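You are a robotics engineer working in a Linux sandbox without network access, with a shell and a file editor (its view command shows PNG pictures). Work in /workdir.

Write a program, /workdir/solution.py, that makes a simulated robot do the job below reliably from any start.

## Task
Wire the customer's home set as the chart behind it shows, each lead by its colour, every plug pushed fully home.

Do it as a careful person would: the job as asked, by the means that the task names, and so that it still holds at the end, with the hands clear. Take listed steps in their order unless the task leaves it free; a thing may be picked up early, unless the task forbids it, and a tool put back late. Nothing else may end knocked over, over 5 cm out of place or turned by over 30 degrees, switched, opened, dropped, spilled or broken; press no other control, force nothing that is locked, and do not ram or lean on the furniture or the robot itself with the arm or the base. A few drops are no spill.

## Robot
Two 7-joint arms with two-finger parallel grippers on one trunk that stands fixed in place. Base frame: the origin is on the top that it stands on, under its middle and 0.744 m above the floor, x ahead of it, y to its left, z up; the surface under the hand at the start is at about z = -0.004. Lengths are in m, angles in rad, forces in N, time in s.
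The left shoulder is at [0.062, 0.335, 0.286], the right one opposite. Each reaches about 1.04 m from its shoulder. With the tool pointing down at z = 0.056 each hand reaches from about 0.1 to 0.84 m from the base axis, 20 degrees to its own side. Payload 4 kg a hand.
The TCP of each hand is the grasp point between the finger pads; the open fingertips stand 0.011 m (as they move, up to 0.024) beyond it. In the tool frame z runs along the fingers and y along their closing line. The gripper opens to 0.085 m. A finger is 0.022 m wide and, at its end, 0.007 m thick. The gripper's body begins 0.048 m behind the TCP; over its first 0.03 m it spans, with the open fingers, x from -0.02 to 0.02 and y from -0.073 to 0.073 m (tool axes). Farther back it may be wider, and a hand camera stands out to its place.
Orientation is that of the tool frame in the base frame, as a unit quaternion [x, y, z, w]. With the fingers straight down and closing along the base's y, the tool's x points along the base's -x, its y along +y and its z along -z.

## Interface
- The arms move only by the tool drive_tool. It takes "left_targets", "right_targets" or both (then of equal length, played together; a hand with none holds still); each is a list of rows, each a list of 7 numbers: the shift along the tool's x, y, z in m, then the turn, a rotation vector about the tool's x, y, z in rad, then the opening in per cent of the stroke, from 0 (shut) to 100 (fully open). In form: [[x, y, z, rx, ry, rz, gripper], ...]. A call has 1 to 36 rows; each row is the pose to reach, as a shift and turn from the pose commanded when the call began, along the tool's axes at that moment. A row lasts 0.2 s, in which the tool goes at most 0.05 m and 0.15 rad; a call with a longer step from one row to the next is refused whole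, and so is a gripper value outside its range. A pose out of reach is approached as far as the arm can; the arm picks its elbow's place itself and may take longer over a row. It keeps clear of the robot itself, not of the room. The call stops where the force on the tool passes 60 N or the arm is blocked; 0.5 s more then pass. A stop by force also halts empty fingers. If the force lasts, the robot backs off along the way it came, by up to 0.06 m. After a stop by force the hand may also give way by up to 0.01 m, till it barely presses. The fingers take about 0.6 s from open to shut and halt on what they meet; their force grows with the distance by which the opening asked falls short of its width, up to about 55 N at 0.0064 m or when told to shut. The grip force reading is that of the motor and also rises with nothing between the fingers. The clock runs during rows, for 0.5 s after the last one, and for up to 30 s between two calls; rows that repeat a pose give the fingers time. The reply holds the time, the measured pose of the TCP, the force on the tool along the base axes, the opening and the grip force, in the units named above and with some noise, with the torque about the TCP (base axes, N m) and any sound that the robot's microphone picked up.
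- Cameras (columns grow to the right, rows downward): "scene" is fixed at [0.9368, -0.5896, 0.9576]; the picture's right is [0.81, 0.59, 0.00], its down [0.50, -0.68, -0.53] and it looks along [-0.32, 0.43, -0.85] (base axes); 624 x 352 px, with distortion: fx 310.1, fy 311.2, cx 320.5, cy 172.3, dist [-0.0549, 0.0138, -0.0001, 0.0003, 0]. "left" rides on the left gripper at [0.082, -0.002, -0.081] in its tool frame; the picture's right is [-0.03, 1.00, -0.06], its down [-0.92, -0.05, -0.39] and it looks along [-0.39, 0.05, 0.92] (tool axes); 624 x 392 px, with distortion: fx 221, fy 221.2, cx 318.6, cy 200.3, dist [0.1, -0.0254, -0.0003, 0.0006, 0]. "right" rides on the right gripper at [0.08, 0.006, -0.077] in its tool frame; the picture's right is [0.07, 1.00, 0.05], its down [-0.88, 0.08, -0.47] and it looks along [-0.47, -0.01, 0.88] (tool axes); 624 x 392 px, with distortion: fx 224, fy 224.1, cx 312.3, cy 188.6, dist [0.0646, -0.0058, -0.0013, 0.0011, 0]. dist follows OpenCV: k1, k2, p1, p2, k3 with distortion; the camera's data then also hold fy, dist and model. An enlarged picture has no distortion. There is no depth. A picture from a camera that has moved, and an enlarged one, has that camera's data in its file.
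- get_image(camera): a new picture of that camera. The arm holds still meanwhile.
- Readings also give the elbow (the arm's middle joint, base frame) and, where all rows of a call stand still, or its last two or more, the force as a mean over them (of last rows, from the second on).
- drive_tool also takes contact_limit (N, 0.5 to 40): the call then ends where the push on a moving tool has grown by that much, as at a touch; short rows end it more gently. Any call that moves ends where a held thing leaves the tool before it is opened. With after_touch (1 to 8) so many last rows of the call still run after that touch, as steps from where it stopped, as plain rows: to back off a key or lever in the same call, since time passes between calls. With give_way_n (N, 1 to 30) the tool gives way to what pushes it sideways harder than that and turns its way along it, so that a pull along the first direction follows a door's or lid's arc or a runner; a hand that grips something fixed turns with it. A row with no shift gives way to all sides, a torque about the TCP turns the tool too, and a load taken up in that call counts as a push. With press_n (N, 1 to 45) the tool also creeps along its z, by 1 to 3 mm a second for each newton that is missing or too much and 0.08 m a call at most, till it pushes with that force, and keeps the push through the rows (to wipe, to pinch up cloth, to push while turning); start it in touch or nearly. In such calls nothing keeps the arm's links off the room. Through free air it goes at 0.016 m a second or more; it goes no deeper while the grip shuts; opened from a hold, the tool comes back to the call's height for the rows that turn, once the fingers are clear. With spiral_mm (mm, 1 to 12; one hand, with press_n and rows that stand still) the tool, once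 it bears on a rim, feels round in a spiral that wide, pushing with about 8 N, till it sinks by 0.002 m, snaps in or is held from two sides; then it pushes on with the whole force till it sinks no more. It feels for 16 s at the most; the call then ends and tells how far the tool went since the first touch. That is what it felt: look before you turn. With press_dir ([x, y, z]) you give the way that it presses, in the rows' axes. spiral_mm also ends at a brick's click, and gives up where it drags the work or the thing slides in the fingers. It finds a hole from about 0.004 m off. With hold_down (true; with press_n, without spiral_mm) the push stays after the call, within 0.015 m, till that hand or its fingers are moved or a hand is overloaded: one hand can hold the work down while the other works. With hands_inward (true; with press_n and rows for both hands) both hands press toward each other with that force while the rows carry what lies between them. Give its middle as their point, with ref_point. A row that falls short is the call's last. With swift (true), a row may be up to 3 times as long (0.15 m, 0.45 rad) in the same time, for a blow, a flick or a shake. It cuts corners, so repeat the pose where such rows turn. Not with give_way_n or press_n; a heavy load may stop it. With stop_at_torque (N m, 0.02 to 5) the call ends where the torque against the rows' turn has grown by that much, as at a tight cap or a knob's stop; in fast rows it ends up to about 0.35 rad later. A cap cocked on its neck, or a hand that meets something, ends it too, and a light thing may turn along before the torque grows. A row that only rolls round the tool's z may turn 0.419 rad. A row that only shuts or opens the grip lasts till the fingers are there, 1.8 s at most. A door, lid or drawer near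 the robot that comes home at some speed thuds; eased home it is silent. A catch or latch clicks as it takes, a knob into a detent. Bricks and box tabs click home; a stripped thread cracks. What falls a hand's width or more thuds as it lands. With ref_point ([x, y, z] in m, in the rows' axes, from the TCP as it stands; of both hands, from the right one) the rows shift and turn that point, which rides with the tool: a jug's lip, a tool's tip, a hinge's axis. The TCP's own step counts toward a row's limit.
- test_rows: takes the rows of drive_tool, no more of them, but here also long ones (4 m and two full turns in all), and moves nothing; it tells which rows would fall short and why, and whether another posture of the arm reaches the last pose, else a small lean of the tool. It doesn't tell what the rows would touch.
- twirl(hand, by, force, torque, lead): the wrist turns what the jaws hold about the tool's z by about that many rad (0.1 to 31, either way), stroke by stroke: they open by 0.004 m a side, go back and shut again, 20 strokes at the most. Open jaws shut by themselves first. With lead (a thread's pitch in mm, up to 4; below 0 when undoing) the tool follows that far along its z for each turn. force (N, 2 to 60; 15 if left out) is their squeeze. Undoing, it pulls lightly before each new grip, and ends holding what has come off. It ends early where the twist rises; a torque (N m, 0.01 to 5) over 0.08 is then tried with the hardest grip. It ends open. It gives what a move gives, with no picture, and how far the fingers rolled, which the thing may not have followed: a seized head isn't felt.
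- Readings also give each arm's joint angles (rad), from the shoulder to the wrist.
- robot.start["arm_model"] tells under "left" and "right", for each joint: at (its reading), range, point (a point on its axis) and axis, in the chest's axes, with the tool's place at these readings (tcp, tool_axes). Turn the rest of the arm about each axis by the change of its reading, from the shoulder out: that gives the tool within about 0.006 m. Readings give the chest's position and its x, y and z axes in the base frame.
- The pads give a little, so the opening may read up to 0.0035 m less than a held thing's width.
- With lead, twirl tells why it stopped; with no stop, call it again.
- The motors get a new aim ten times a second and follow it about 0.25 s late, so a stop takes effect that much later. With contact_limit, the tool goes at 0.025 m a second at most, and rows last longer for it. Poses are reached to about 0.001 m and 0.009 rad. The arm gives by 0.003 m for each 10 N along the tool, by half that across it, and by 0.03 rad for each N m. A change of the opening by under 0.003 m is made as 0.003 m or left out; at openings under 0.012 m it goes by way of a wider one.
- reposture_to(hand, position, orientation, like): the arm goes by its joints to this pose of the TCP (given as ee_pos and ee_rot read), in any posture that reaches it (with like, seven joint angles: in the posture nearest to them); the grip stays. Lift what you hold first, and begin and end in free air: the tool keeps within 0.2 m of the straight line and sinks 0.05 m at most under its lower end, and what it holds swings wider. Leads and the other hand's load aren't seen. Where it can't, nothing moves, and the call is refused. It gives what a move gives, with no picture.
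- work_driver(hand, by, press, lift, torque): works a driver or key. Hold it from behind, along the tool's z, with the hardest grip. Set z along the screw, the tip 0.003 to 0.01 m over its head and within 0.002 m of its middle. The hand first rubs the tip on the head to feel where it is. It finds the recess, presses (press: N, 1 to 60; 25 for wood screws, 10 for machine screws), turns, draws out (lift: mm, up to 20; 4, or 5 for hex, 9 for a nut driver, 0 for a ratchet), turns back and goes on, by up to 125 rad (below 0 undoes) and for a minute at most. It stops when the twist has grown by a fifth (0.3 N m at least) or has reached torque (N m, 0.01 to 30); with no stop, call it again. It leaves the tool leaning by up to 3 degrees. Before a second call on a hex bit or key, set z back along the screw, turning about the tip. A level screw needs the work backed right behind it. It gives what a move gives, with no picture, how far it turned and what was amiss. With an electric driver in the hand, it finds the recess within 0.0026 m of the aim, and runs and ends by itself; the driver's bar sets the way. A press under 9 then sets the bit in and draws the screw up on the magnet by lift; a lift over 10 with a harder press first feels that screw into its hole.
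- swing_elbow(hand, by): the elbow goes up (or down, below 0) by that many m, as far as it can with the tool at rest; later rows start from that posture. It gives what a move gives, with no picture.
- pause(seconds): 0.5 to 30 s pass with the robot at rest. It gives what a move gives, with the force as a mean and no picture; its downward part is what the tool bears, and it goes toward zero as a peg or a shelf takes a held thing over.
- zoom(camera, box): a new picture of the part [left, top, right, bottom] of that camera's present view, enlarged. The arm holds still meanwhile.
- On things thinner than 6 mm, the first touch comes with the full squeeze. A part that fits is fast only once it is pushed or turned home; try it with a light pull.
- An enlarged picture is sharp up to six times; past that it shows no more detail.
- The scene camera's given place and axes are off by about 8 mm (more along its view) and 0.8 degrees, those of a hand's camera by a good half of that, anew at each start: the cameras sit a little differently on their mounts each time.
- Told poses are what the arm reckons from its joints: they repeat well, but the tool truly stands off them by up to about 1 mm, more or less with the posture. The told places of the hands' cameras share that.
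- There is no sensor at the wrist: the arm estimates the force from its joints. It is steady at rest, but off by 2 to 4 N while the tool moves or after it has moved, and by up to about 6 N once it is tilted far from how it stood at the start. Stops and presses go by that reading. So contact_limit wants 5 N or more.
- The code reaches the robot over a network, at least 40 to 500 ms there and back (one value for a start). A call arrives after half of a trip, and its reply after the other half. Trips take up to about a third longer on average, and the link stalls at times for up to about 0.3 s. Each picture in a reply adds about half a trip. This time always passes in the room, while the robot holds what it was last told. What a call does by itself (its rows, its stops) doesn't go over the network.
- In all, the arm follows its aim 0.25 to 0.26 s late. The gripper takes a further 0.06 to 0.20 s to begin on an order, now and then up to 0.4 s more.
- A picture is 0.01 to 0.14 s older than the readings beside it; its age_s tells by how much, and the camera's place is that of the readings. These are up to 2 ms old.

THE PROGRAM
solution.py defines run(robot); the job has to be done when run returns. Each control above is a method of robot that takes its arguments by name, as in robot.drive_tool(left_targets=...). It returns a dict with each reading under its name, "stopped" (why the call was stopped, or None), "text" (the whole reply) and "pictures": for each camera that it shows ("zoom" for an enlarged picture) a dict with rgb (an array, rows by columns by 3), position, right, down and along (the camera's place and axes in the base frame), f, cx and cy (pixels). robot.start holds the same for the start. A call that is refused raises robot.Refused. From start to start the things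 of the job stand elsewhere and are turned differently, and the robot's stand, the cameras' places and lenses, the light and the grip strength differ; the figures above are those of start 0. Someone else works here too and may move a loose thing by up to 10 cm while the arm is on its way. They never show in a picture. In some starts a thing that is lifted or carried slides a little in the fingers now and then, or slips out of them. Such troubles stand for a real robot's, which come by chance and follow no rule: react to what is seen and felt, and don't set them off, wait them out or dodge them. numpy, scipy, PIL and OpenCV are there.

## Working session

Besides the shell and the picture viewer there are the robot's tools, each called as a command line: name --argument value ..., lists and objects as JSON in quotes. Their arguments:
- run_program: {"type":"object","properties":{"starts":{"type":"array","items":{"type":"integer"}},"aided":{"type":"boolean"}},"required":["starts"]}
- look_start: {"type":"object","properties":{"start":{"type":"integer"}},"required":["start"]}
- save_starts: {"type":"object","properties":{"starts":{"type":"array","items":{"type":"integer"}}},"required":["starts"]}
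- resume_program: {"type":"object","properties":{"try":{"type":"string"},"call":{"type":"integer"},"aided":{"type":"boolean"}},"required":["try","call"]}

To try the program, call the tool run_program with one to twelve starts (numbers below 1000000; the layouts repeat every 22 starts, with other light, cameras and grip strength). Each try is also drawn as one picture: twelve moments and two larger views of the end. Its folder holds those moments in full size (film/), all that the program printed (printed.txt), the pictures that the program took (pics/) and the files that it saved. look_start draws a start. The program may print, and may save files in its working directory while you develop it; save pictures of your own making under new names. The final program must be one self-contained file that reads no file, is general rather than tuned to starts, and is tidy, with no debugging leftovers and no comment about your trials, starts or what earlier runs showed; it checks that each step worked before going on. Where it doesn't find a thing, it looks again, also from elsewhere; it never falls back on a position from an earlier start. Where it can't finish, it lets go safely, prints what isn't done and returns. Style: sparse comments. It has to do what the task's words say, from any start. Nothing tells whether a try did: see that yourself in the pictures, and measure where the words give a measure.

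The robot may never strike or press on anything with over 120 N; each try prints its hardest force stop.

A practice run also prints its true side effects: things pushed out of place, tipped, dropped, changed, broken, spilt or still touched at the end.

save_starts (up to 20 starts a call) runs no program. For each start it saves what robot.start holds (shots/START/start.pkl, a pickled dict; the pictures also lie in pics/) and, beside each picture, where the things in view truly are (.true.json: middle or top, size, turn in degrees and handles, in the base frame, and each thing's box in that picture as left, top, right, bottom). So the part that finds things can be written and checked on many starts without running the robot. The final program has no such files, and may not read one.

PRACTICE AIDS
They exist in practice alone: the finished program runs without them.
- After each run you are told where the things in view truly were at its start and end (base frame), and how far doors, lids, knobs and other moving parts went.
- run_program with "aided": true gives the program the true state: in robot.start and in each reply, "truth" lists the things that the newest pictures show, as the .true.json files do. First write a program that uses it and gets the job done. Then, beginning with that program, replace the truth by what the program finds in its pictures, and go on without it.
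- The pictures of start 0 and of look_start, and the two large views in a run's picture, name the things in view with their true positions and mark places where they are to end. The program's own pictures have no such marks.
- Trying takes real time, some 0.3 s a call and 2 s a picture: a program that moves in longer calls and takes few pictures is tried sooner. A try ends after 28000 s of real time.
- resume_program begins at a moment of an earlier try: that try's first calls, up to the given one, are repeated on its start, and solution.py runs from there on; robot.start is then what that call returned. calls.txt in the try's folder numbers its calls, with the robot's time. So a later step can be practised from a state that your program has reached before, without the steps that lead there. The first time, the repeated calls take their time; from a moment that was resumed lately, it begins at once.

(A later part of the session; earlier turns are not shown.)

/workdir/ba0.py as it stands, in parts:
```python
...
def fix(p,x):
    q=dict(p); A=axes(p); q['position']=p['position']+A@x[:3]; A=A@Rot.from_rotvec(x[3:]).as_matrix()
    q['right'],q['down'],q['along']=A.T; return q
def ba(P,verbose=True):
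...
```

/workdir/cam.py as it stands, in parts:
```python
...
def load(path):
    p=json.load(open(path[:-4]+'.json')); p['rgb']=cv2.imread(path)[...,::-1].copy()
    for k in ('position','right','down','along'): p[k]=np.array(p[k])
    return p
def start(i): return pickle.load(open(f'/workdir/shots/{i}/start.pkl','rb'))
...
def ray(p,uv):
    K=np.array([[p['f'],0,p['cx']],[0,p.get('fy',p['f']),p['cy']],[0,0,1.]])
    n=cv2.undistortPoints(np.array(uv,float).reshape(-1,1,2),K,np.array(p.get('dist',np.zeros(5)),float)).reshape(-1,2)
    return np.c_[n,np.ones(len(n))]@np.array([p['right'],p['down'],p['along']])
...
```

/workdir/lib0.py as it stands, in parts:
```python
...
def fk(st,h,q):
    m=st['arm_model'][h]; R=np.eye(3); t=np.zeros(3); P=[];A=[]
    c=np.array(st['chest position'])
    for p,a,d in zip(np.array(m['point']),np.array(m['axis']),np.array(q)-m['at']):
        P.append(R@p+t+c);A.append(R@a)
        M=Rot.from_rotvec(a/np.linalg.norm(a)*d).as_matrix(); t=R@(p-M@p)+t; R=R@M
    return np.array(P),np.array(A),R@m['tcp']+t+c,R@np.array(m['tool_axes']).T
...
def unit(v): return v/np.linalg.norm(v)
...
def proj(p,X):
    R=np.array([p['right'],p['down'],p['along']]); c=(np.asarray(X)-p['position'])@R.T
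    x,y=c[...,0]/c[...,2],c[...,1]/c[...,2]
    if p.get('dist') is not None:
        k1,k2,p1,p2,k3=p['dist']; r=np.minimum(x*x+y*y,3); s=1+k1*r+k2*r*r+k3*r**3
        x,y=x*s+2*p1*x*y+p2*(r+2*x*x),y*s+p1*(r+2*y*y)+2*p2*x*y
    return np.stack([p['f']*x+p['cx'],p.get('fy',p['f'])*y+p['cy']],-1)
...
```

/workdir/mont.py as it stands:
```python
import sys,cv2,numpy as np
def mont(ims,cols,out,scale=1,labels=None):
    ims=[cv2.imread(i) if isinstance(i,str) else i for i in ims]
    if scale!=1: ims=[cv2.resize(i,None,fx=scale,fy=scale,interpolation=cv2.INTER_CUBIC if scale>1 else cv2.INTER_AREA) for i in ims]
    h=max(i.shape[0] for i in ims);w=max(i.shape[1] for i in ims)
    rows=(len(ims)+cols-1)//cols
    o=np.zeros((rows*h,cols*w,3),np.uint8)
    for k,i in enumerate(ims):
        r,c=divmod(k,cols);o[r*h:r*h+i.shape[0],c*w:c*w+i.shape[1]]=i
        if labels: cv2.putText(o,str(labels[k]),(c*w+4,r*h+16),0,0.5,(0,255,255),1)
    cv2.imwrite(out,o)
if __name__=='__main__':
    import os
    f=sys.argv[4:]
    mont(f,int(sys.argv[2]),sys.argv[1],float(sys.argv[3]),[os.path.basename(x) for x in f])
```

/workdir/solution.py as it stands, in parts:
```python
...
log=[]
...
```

```bash
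cd /workdir && python3 mont.py v/a.png 3 1 runs/008_start20/pics/{015_right,017_zoom,019_right}.png runs/009_start20/pics/{022_zoom,025_zoom,029_zoom}.png runs/010_start20/pics/{028_zoom,035_zoom,040_zoom}.png runs/011_start20/pics/{056,067,089}_zoom.png
```

```text
(no output)
```

View /workdir/v/a.png

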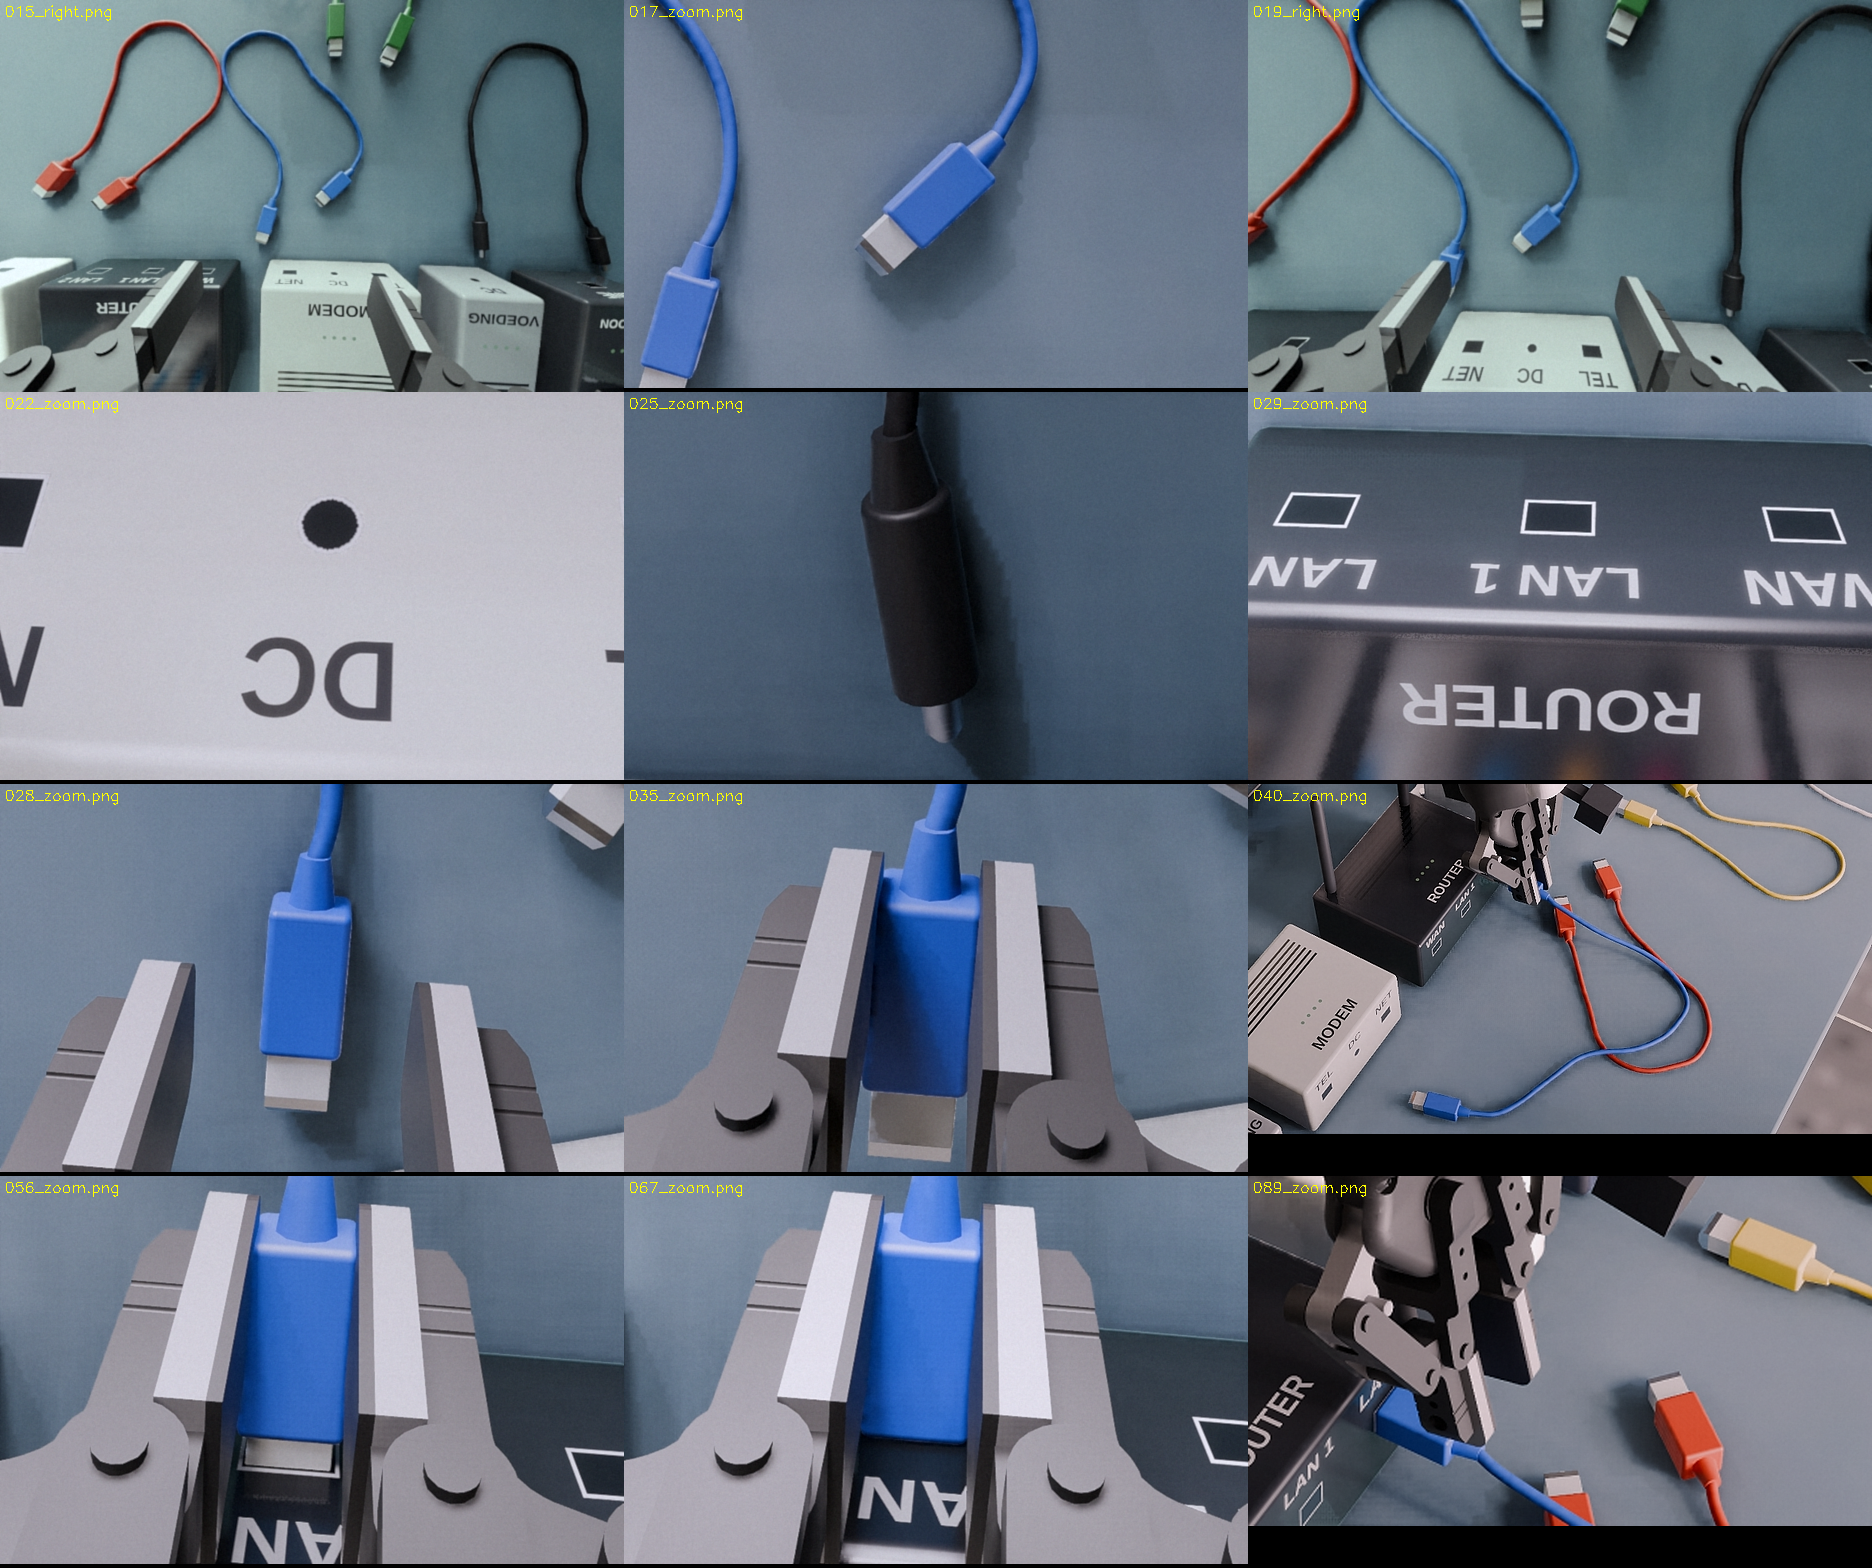

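```bash
cd /workdir && python3 -c "
import cv2,scipy,numpy,sys;print(cv2.__version__,scipy.__version__,numpy.__version__,sys.version)"; pip list 2>/dev/null | head -40; cat > t1.py <<'E'
from ba0 import *
from mont import mont
import time
ims=[]
for s in (1,2,4,7,11,13):
    L=pickle.load(open(f'runs/012_start{s}/log.pkl','rb'))
    for h in ('left','right'):
        P=[l for l in L if 'rgb' in l and l['hand']==h and l['box']]
        t=time.time(); print(s,h,end=' '); x=ba(P[:-1])
        p=fix(P[-1],x); pos,R=p['ee']; w=p['w']
        im=np.ascontiguousarray(p['rgb'][...,::-1])
        pts=np.array([[0.011,sg*(w/2+a),z] for sg in (1,-1) for a in (0,0.007) for z in (0.024,-0.0135)])
        for q,c in ((P[-1],(0,0,255)),(p,(0,255,0))):
            for u in proj(q,pos+R.apply(pts)): cv2.circle(im,tuple(np.int32(u*16)),40,c,-1,cv2.LINE_AA,4)
        ims.append(im[:300,60:560])
mont(ims,4,'v/a.png')
E
python3 t1.py
```

```text
4.12.0 1.16.1 2.3.5 3.13.15 (main, Aug  5 2026, 12:25:43) [GCC 15.3.0]
1 left 2273 651 0.385 [ 0.1502  2.8668  5.2274 -4.4424  2.4728  1.6455] [0.1312 0.1764 0.1828 0.279  0.2222 0.1501]
1 right 1376 337 0.346 [ -1.0613   4.177    4.2853  -3.6082 -10.8103  -3.6433] [0.1052 0.2369 0.122  0.3192 0.2825 0.1431]
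2 left 1905 433 0.453 [  0.6417   3.7808   2.4284   0.8591 -17.3899   2.1099] [0.035  0.3915 0.3044 0.4554 0.2119 0.2044]
2 right 1312 259 0.416 [ 3.3509  2.1291 -0.251   0.1987 -0.5331  5.4369] [0.2879 0.2081 0.3595 0.2497 0.5406 0.2949]
4 left 1036 249 0.389 [-1.4298  0.8366  6.6698 -3.113  11.5437 -9.1809] [0.1014 0.4392 0.3198 0.651  0.3182 0.2229]
4 right 834 156 0.405 [-1.2159  3.7123  6.603  -1.0773 -3.8616 -3.4097] [0.2229 0.4756 0.397  0.6709 0.4885 0.3764]
7 left 1249 329 0.447 [-2.6124 -3.6377 10.5871 -8.2841 -0.1461  3.9538] [0.2667 0.216  0.236  0.3581 0.6056 0.185 ]
7 right 1603 379 0.441 [ 1.4355  2.9646 -0.0001  2.8536 -0.5306 -2.3165] [0.2848 0.4093 0.3808 0.6027 0.58   0.2695]
11 left 2611 723 0.382 [ 1.2967  3.0879  8.4485  7.1667  1.238  -3.3498] [0.0984 0.2281 0.1636 0.2845 0.208  0.1144]
11 right 1825 529 0.42 [-4.1565  3.9483 -8.4714 16.1033  3.9361  5.0205] [0.1699 0.2873 0.2449 0.3346 0.3134 0.2096]
13 left 1048 211 0.307 [ -2.4079   4.2156   3.6827   3.3396  -7.7823 -10.2466] [0.07   0.3207 0.2616 0.3516 0.3461 0.2598]
13 right 1550 307 0.415 [ 3.2507  3.358   2.06   -3.556   0.5693 -1.0792] [0.3    0.3487 0.2684 0.5149 0.6295 0.2651]
```

View /workdir/v/a.png

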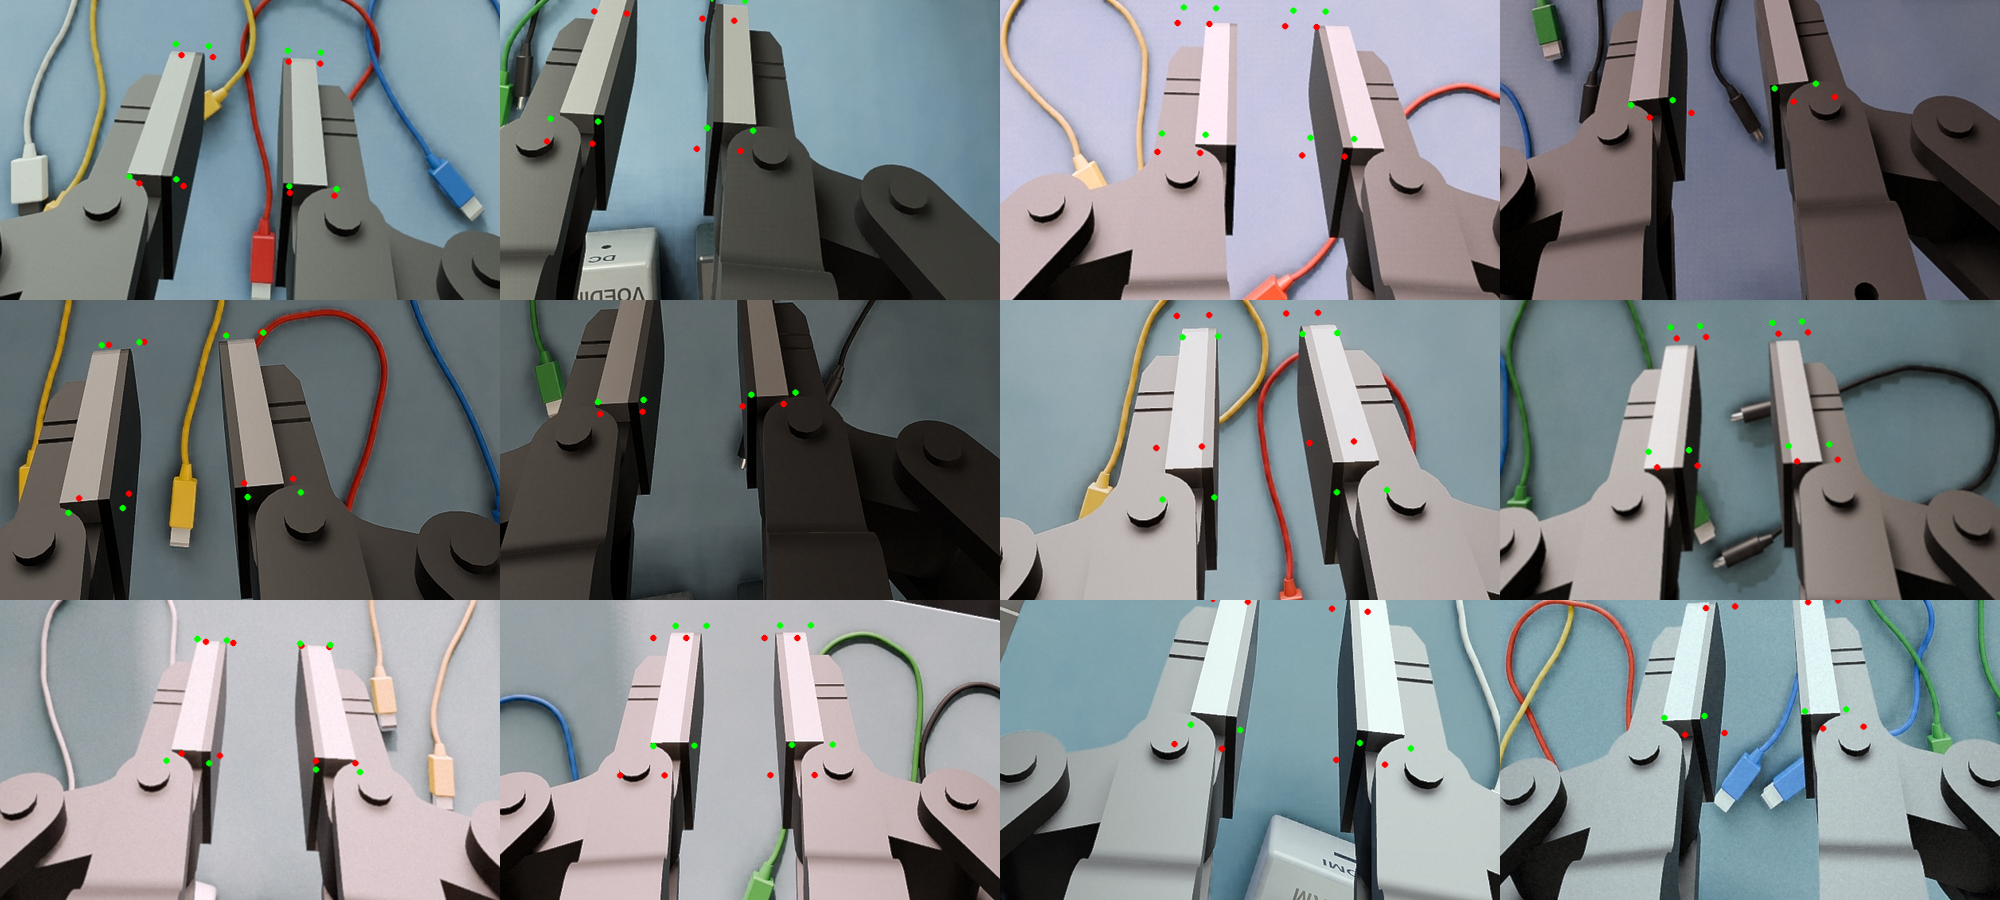

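```bash
cd /workdir && cat > ba1.py <<'E'
from cam import *
import glob,itertools
from scipy.spatial.transform import Rotation as Rot
from scipy.optimize import least_squares
np.set_printoptions(precision=2,suppress=True,linewidth=200)
def axes(p): return np.array([p['right'],p['down'],p['along']]).T
def fix(p,x):
    q=dict(p); A=axes(p); q['position']=p['position']+A@x[:3]; A=A@Rot.from_rotvec(x[3:6]).as_matrix()
    q['right'],q['down'],q['along']=A.T; q['f']=p['f']*(1+x[6]); q['cx']=p['cx']+x[7]*p['f']; q['cy']=p['cy']+x[8]*p['f']; return q
def matches(P):
    sift=cv2.SIFT_create(contrastThreshold=0.02); F=[]
    for p in P:
        k,d=sift.detectAndCompute(cv2.cvtColor(p['rgb'],cv2.COLOR_RGB2GRAY),None)
        F.append((ray(p,np.array([a.pt for a in k])+0.25)@axes(p),d,np.array([a.size for a in k])))
    M=[]
    for i,j in itertools.combinations(range(len(P)),2):
        if np.linalg.norm(P[i]['position']-P[j]['position'])<0.02: continue
        m=[a for a,b in cv2.BFMatcher().knnMatch(F[i][1],F[j][1],k=2) if a.distance<0.75*b.distance]
        M+=[(i,j,*F[i][0][a.queryIdx],*F[j][0][a.trainIdx]) for a in m if F[i][2][a.queryIdx]<10 and np.linalg.norm(F[i][0][a.queryIdx]-F[j][0][a.trainIdx])>0.02]
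    return np.array(M)
def ba(P,M,prior):
    A=np.array([axes(p) for p in P]); C=np.array([p['position'] for p in P]); f=np.array([p['f'] for p in P])
    def res(x,M):
        i,j=M[:,0].astype(int),M[:,1].astype(int); c=C+A@x[:3]; R=A@Rot.from_rotvec(x[3:6]).as_matrix()
        k=np.array([-x[7],-x[8],x[6]])
        a=np.einsum('nij,nj->ni',R[i],M[:,2:5]+k); b=np.einsum('nij,nj->ni',R[j],M[:,5:8]+k); t=c[j]-c[i]
        n=np.cross(a,b); e=(n*t).sum(1); dep=(np.cross(t,b)*n).sum(1)/(n*n).sum(1); dep2=(np.cross(t,a)*n).sum(1)/(n*n).sum(1)
        ga=np.einsum('nji,nj->ni',R[i],np.cross(b,t))[:,:2]/f[i,None]; gb=np.einsum('nji,nj->ni',R[j],np.cross(t,a))[:,:2]/f[j,None]
        return e/np.sqrt((ga**2).sum(1)+(gb**2).sum(1)),np.minimum(dep,dep2)
    x=np.zeros(9)
    for gate in (8,4,2,1,1):
        e,dep=res(x,M); K=M[(np.abs(e)<gate)&(dep>0.2)&(dep<3)]
        s=least_squares(lambda x:np.r_[res(x,K)[0]/0.3,x/prior],x,loss='soft_l1',x_scale=prior); x=s.x
    print(len(M),len(K),np.std(res(x,K)[0]).round(3),x*1000,1000*np.sqrt(np.diag(np.linalg.inv(s.jac.T@s.jac))))
    return x
if __name__=='__main__':
  from mont import mont
  ims=[]
  for s in (1,2,4,7,11,13):
    L=pickle.load(open(f'runs/012_start{s}/log.pkl','rb'))
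    for h in ('left','right'):
        P=[l for l in L if 'rgb' in l and l['hand']==h and l['box']]
        M=matches(P[:-1]); print(s,h)
        x0=ba(P[:-1],M,np.r_[[0.01]*6,1e-6,1e-6,1e-6])
        x1=ba(P[:-1],M,np.r_[[0.01]*9])
        p=P[-1]; pos,R=p['ee']; w=p['w']
        im=np.ascontiguousarray(p['rgb'][...,::-1])
        pts=np.array([[0.011,sg*(w/2+a),z] for sg in (1,-1) for a in (0,0.007) for z in (0.024,-0.0135)])
        for q,c in ((fix(p,x0),(0,0,255)),(fix(p,x1),(0,255,0))):
            for u in proj(q,pos+R.apply(pts)): cv2.circle(im,tuple(np.int32(u*16)),40,c,-1,cv2.LINE_AA,4)
        ims.append(im[:240,100:480])
  mont(ims,4,'v/a.png')
E
python3 ba1.py
```

```text
1 left
1930 571 0.367 [ 0.14  3.32  5.08 -3.65  2.58  1.61  0.    0.   -0.  ] [0.15 0.2  0.2  0.3  0.24 0.15 0.   0.   0.  ]
1930 572 0.366 [ 0.41  2.61  5.68 -2.59  2.41  1.6  -1.    0.31 -2.54] [0.21 0.29 0.39 0.52 0.41 0.15 0.94 0.61 0.82]
1 right
1182 299 0.302 [-1.79  4.04  4.2  -3.77 -9.29 -3.49 -0.    0.   -0.  ] [0.21 0.26 0.13 0.33 0.44 0.15 0.   0.   0.  ]
1182 299 0.302 [-1.82  3.89  4.29 -3.55 -9.05 -3.46 -0.32  0.23 -0.65] [0.28 0.35 0.44 0.53 0.66 0.15 1.3  0.92 0.97]
2 left
1634 388 0.379 [-3.81  2.42  2.3  -1.36 -8.74  2.56  0.    0.   -0.  ] [0.19 0.34 0.31 0.38 0.38 0.21 0.   0.   0.  ]
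1634 390 0.38 [-3.57  2.29  2.28 -0.02 -8.    2.58  0.49  1.28 -1.81] [0.26 0.41 0.6  0.79 0.65 0.22 1.19 0.85 0.96]
2 right
1075 188 0.382 [ 3.6   2.62 -1.27  0.29 -0.72  5.21  0.    0.    0.  ] [0.34 0.41 0.45 0.48 0.68 0.31 0.   0.   0.  ]
1075 190 0.389 [ 3.99  2.57 -1.49  1.56 -0.53  5.63  2.82  1.46 -0.89] [0.38 0.54 0.62 1.27 1.1  0.34 1.69 1.12 1.68]
4 left
867 218 0.34 [ 0.51  1.32  6.19 -2.47  7.69 -8.45 -0.   -0.   -0.  ] [0.29 0.4  0.32 0.61 0.61 0.22 0.   0.   0.  ]
867 218 0.334 [ 0.4   0.73  6.39 -0.32  7.36 -8.47 -0.38 -0.66 -3.75] [0.28 0.49 0.73 1.23 1.04 0.22 1.71 1.01 1.53]
4 right
696 104 0.381 [-1.01  2.05  7.21 -2.99 -4.4  -3.9  -0.   -0.    0.  ] [0.39 0.62 0.43 0.8  0.81 0.39 0.   0.   0.  ]
696 107 0.354 [-0.81  3.05  7.32 -5.31 -7.67 -4.63 -0.96 -3.64  4.5 ] [0.56 0.92 1.   1.42 1.37 0.46 2.34 1.51 2.09]
7 left
1030 291 0.381 [-3.5   0.83  8.71 -1.68  1.77  4.62  0.   -0.   -0.  ] [0.26 0.36 0.27 0.56 0.59 0.2  0.   0.   0.  ]
1030 293 0.381 [-3.68  0.77  8.2  -0.84  1.06  4.58  1.52 -1.2  -1.  ] [0.31 0.46 0.56 0.9  0.81 0.22 1.33 1.   1.16]
7 right
1357 319 0.413 [ 2.47  1.4   0.71  0.59 -2.76 -2.29 -0.   -0.   -0.  ] [0.29 0.41 0.41 0.54 0.57 0.28 0.   0.   0.  ]
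1357 320 0.414 [ 2.24  1.3   0.9   0.79 -3.13 -2.38 -0.9  -1.04 -0.47] [0.34 0.47 0.55 1.2  0.9  0.28 1.22 0.84 1.75]
11 left
2313 641 0.354 [ 0.77  3.44  8.23  7.4   2.05 -3.27 -0.    0.   -0.  ] [0.18 0.26 0.18 0.33 0.3  0.12 0.   0.   0.  ]
2313 641 0.351 [ 1.16  2.93  8.44  8.25  2.26 -3.26 -1.2   0.94 -2.17] [0.23 0.33 0.37 0.47 0.54 0.12 1.02 0.73 0.78]
11 right
1542 443 0.379 [-4.34  3.62 -8.2  15.82  4.15  5.28 -0.   -0.   -0.  ] [0.18 0.32 0.25 0.36 0.33 0.21 0.   0.   0.  ]
1542 443 0.374 [-4.53  2.99 -7.16 15.71  3.62  5.22 -2.24 -1.1  -0.91] [0.2  0.39 0.53 0.74 0.54 0.22 1.06 0.64 0.91]
13 left
834 180 0.234 [ -2.81   3.79   3.65   2.92  -7.17 -10.24  -0.    -0.    -0.  ] [0.27 0.41 0.29 0.4  0.52 0.29 0.   0.   0.  ]
834 180 0.223 [ -2.49   2.62   3.6    4.79  -8.32 -10.25   0.58  -0.93  -3.81] [0.31 0.54 0.45 0.75 0.8  0.26 1.32 0.91 1.29]
13 right
1349 241 0.401 [ 3.24  3.29  1.83 -3.85  0.69 -0.78  0.   -0.    0.  ] [0.35 0.54 0.37 0.73 0.75 0.33 0.   0.   0.  ]
1349 241 0.384 [ 3.36  3.86  0.68 -4.25 -2.22 -1.28  3.86 -3.06  2.28] [0.34 0.59 0.6  1.01 1.08 0.35 1.43 1.02 1.6 ]
```

View /workdir/v/a.png

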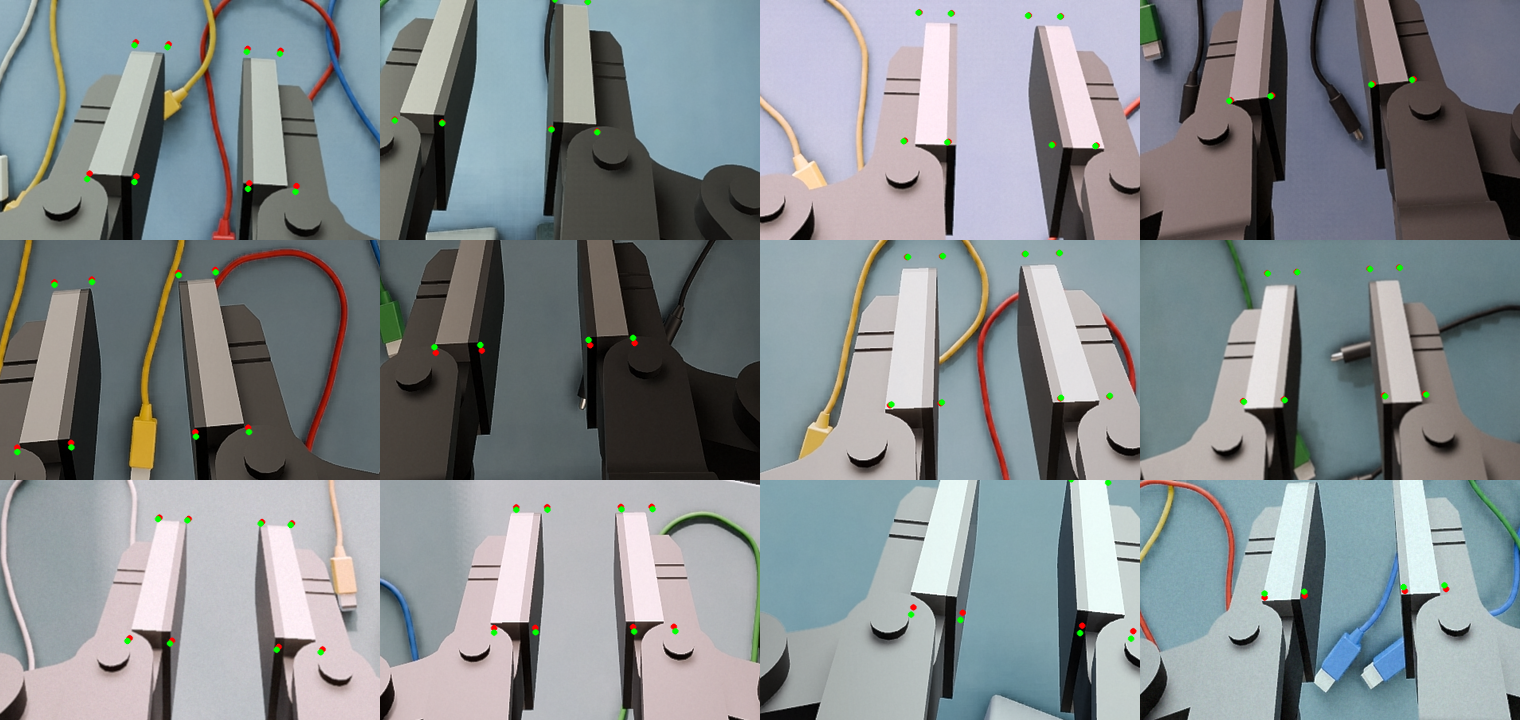

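```bash
cd /workdir && df -h . | tail -1 && du -sh runs shots
cat > t2.py <<'E'
from ba1 import *
from mont import mont
np.set_printoptions(precision=4)
s=start(0)
for h in ('left','right'):
    m=s['arm_model'][h]; P=np.array(m['point']);A=np.array(m['axis'])
    print(h,m['at'],P[0],A[0],(P[2]-P[0])@A[1],(P[4]-P[2])@A[3],(P[3]-P[2])@A[3],(P[3]-P[1])@A[2],(P[5]-P[3])@A[4],(m['tcp']-P[5])@A[6],(m['tcp']-P[4])@A[5], 'A2',A[1],'A4 vs u x f',A[3]@np.cross(P[3]-P[1],P[5]-P[3]))
ims=[]
for s in (1,2,4,7,11,13):
    L=pickle.load(open(f'runs/012_start{s}/log.pkl','rb')); X=[]
    for h in ('left','right'):
        P=[l for l in L if 'rgb' in l and l['hand']==h and l['box']][:-1]
        if s==1 and h=='left':
            for p in P[3:5]: print({k:v for k,v in p.items() if k in('box','f','cx','cy','along')})
        M=matches(P); x=ba(P,M,np.r_[[0.01]*6,1e-6,1e-6,1e-6]); Q=[fix(p,x) for p in P]
        for m in M:
            p,q=Q[int(m[0])],Q[int(m[1])]; a=axes(p)@m[2:5]; b=axes(q)@m[5:8]; t=q['position']-p['position']; n=np.cross(a,b)
            d=np.cross(t,b)@n/(n@n)
            if abs(t@n)/np.linalg.norm(n)<0.002 and 0.15<d<1 and np.linalg.norm(n)>0.1: X.append([*(p['position']+d*a),max(m[:2])<3])
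    im=np.zeros((700,330,3),np.uint8)
    for x,y,z,k in X:
        c=(0,255,0) if k else (255,255,255)
        cv2.circle(im,(int((x-0.2)*400),int(200-z*400)),1,c,-1); cv2.circle(im,(int((x-0.2)*400),int(420-y*400)),1,c,-1)
    ims.append(im)
mont(ims,6,'v/a.png')
E
python3 t2.py | cut -c1-330 | head -5
```

```text
/dev/vda        252G  1.8G   80G   3% /
229M	runs
122M	shots
left [0.36006, 0.61191, -0.32184, 0.89989, 0.18326, 1.6523, 2.53073] [ 0.06    0.33   -0.1283] [ 0.  0. -1.] 0.011726839999999981 -0.012673749999999982 -0.006320339999999965 0.42072649 0.31441345 0.30950014 -0.00036794000000001304 A2 [0.3524 0.9359 0.    ] A4 vs u x f 0.10402022182400002
right [2.20837, -0.64699, 1.21719, 1.69908, 0.60511, 1.67587, 2.14274] [ 0.06   -0.33   -0.1283] [0. 0. 1.] -0.011723180000000008 0.012703440000000014 0.00637586000000001 -0.42084961 -0.3143545 -0.30949996 0.0003776799999999868 A2 [-0.8035 -0.5953  0.    ] A4 vs u x f 0.131447113382
{'along': array([-0.3653,  0.02  , -0.9307]), 'f': 224.6, 'cx': 319.5, 'cy': 198.8, 'box': [0, 0, 624, 388]}
{'along': array([-0.3652,  0.0197, -0.9308]), 'f': 456.9, 'cx': 323.4, 'cy': 255.3, 'box': [156, 70, 468, 264]}
1930 571 0.367 [ 0.1433  3.3223  5.0781 -3.6495  2.5765  1.612   0.      0.     -0.    ] [0.1475 0.1962 0.198  0.3035 0.2406 0.1522 0.001  0.001  0.001 ]
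```

View /workdir/v/a.png

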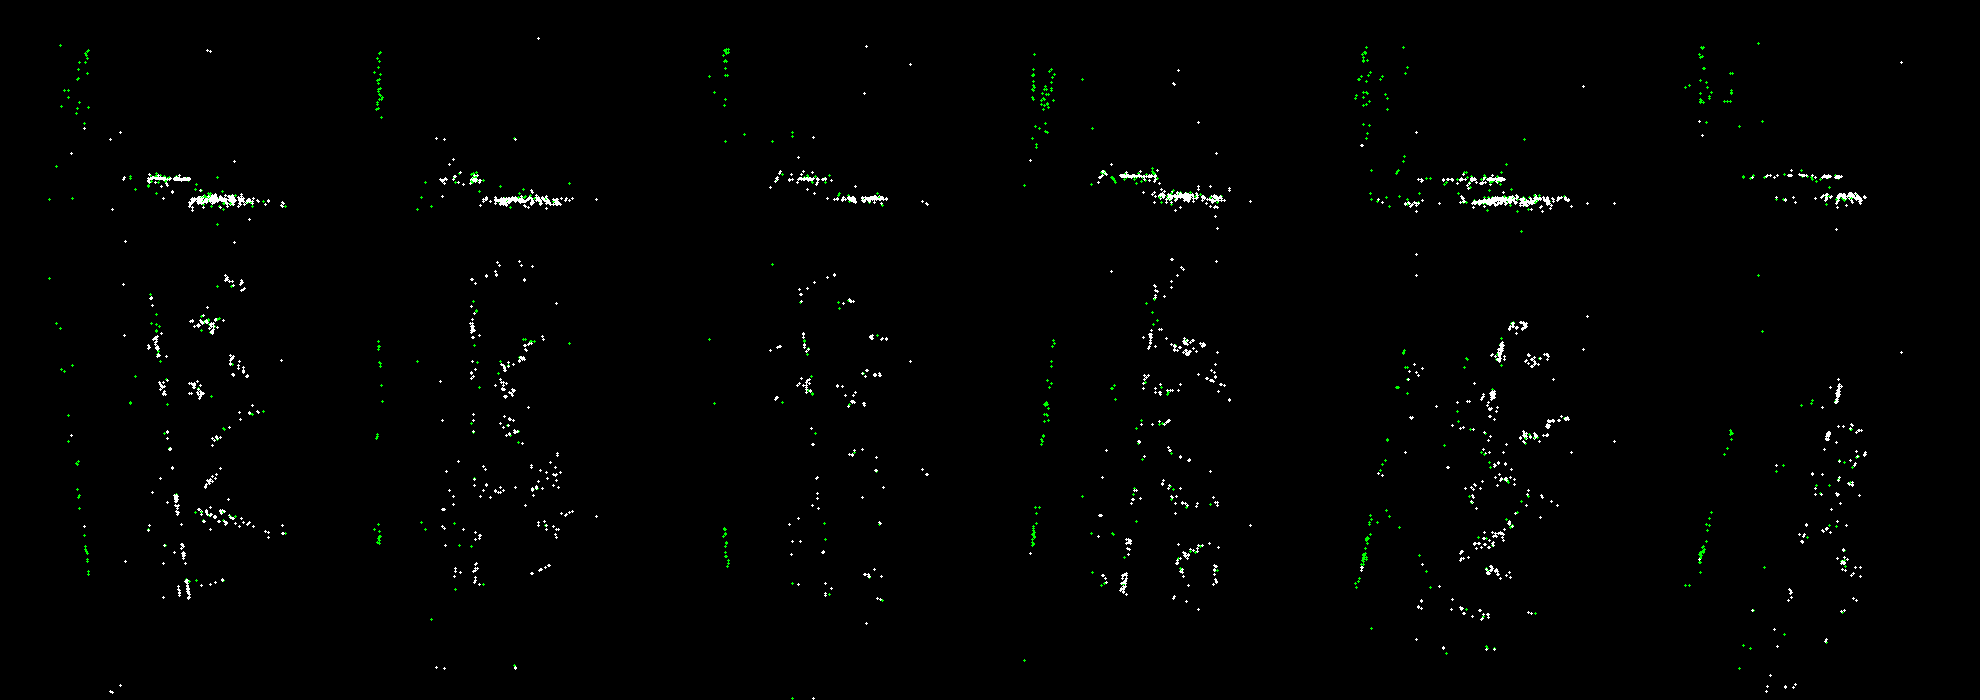

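```bash
cd /workdir && cat > t3.py <<'E'
from lib0 import *
import pickle
from cam import start
def swiv(st,h,q):
    P,A,T,R=fk(st,h,q); sg=1 if h=='left' else -1; S=np.array([0.06,0.33*sg,0.2855]); u=unit(P[5]-S)
    up=unit(np.array([0,0,1.])-u*u[2]); sd=np.cross(u,up)*sg; return np.arctan2((P[3]-S)@sd,(P[3]-S)@up)
for s in (1,13):
    L=[l for l in pickle.load(open(f'runs/012_start{s}/log.pkl','rb')) if 'rgb' not in l]; st=start(s)
    for h in ('left','right'):
        for a,b in zip(L[2:-2],L[3:-1]):
            q=np.array(a[h+'_joint angles']); q1=np.array(b[h+'_joint angles']); s0=swiv(st,h,q)
            _,_,T0,R0=fk(st,h,q); _,_,T1,R1=fk(st,h,q1); w=Rot.from_matrix(R1@R0.T).as_rotvec()
            for t in list(np.linspace(0,1,60))+[1,1]:
                P,A,T,R=fk(st,h,q); J=np.r_[np.cross(A,T-P).T,A.T]
                e=np.r_[T0+(T1-T0)*t-T,(Rot.from_rotvec(w*t)*Rot.from_matrix(R0@R.T)).as_rotvec()]
                q=q+np.linalg.pinv(J)@e
            print(s,h,'from %.3f pred %.3f true %.3f'%(s0,swiv(st,h,q),swiv(st,h,q1)),q1)
E
python3 t3.py
```

```text
1 left from -0.073 pred 0.004 true -0.000 [ 0.428  0.4    0.066  0.948  0.054  1.595 -0.361]
1 left from -0.000 pred 0.139 true 0.136 [ 0.593  0.447  0.298  0.956 -0.051  1.518 -1.656]
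1 left from 0.136 pred -0.048 true -0.051 [ 0.492  0.881  0.01   0.576 -0.007  1.691 -0.482]
1 left from -0.051 pred -0.028 true -0.028 [ 0.108  0.658  0.01   1.005 -0.009  1.475 -0.101]
1 left from -0.028 pred 0.061 true 0.061 [ 0.442  0.777  0.129  0.929  0.159  0.871 -0.44 ]
1 right from -0.028 pred -0.094 true -0.089 [-0.176  0.314 -0.131  1.08   0.03   1.539  0.059]
1 right from -0.089 pred -0.194 true -0.189 [-0.363  0.358 -0.337  1.105  0.101  1.454  1.372]
1 right from -0.189 pred -0.053 true -0.050 [-0.29   0.698 -0.019  0.935  0.014  1.517  0.271]
1 right from -0.050 pred -0.064 true -0.061 [ 0.122  0.67  -0.037  0.984  0.024  1.487 -0.15 ]
1 right from -0.061 pred -0.074 true -0.071 [-0.108  0.663 -0.061  1.145 -0.007  0.723  0.075]
13 left from -0.055 pred 0.028 true 0.023 [ 0.45   0.403  0.106  0.942  0.033  1.604 -0.353]
13 left from 0.023 pred 0.167 true 0.164 [ 0.611  0.456  0.339  0.948 -0.072  1.531 -1.637]
13 left from 0.164 pred -0.016 true -0.020 [ 0.501  0.867  0.042  0.604 -0.033  1.665 -0.473]
13 left from -0.020 pred -0.002 true -0.003 [ 0.126  0.665  0.045  0.986 -0.023  1.492 -0.084]
13 left from -0.003 pred 0.084 true 0.082 [ 0.449  0.782  0.155  0.922  0.127  0.874 -0.428]
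13 right from -0.007 pred -0.056 true -0.053 [-0.124  0.307 -0.049  1.084  0.002  1.536  0.08 ]
13 right from -0.053 pred -0.152 true -0.149 [-0.316  0.349 -0.255  1.11   0.065  1.454  1.393]
13 right from -0.149 pred -0.002 true -0.026 [-0.276  0.696  0.016  0.937 -0.012  1.51   0.288]
13 right from -0.026 pred -0.038 true -0.038 [ 0.134  0.672 -0.003  0.979  0.002  1.489 -0.138]
13 right from -0.038 pred -0.051 true -0.050 [-0.086  0.661 -0.028  1.145 -0.028  0.726  0.084]
```

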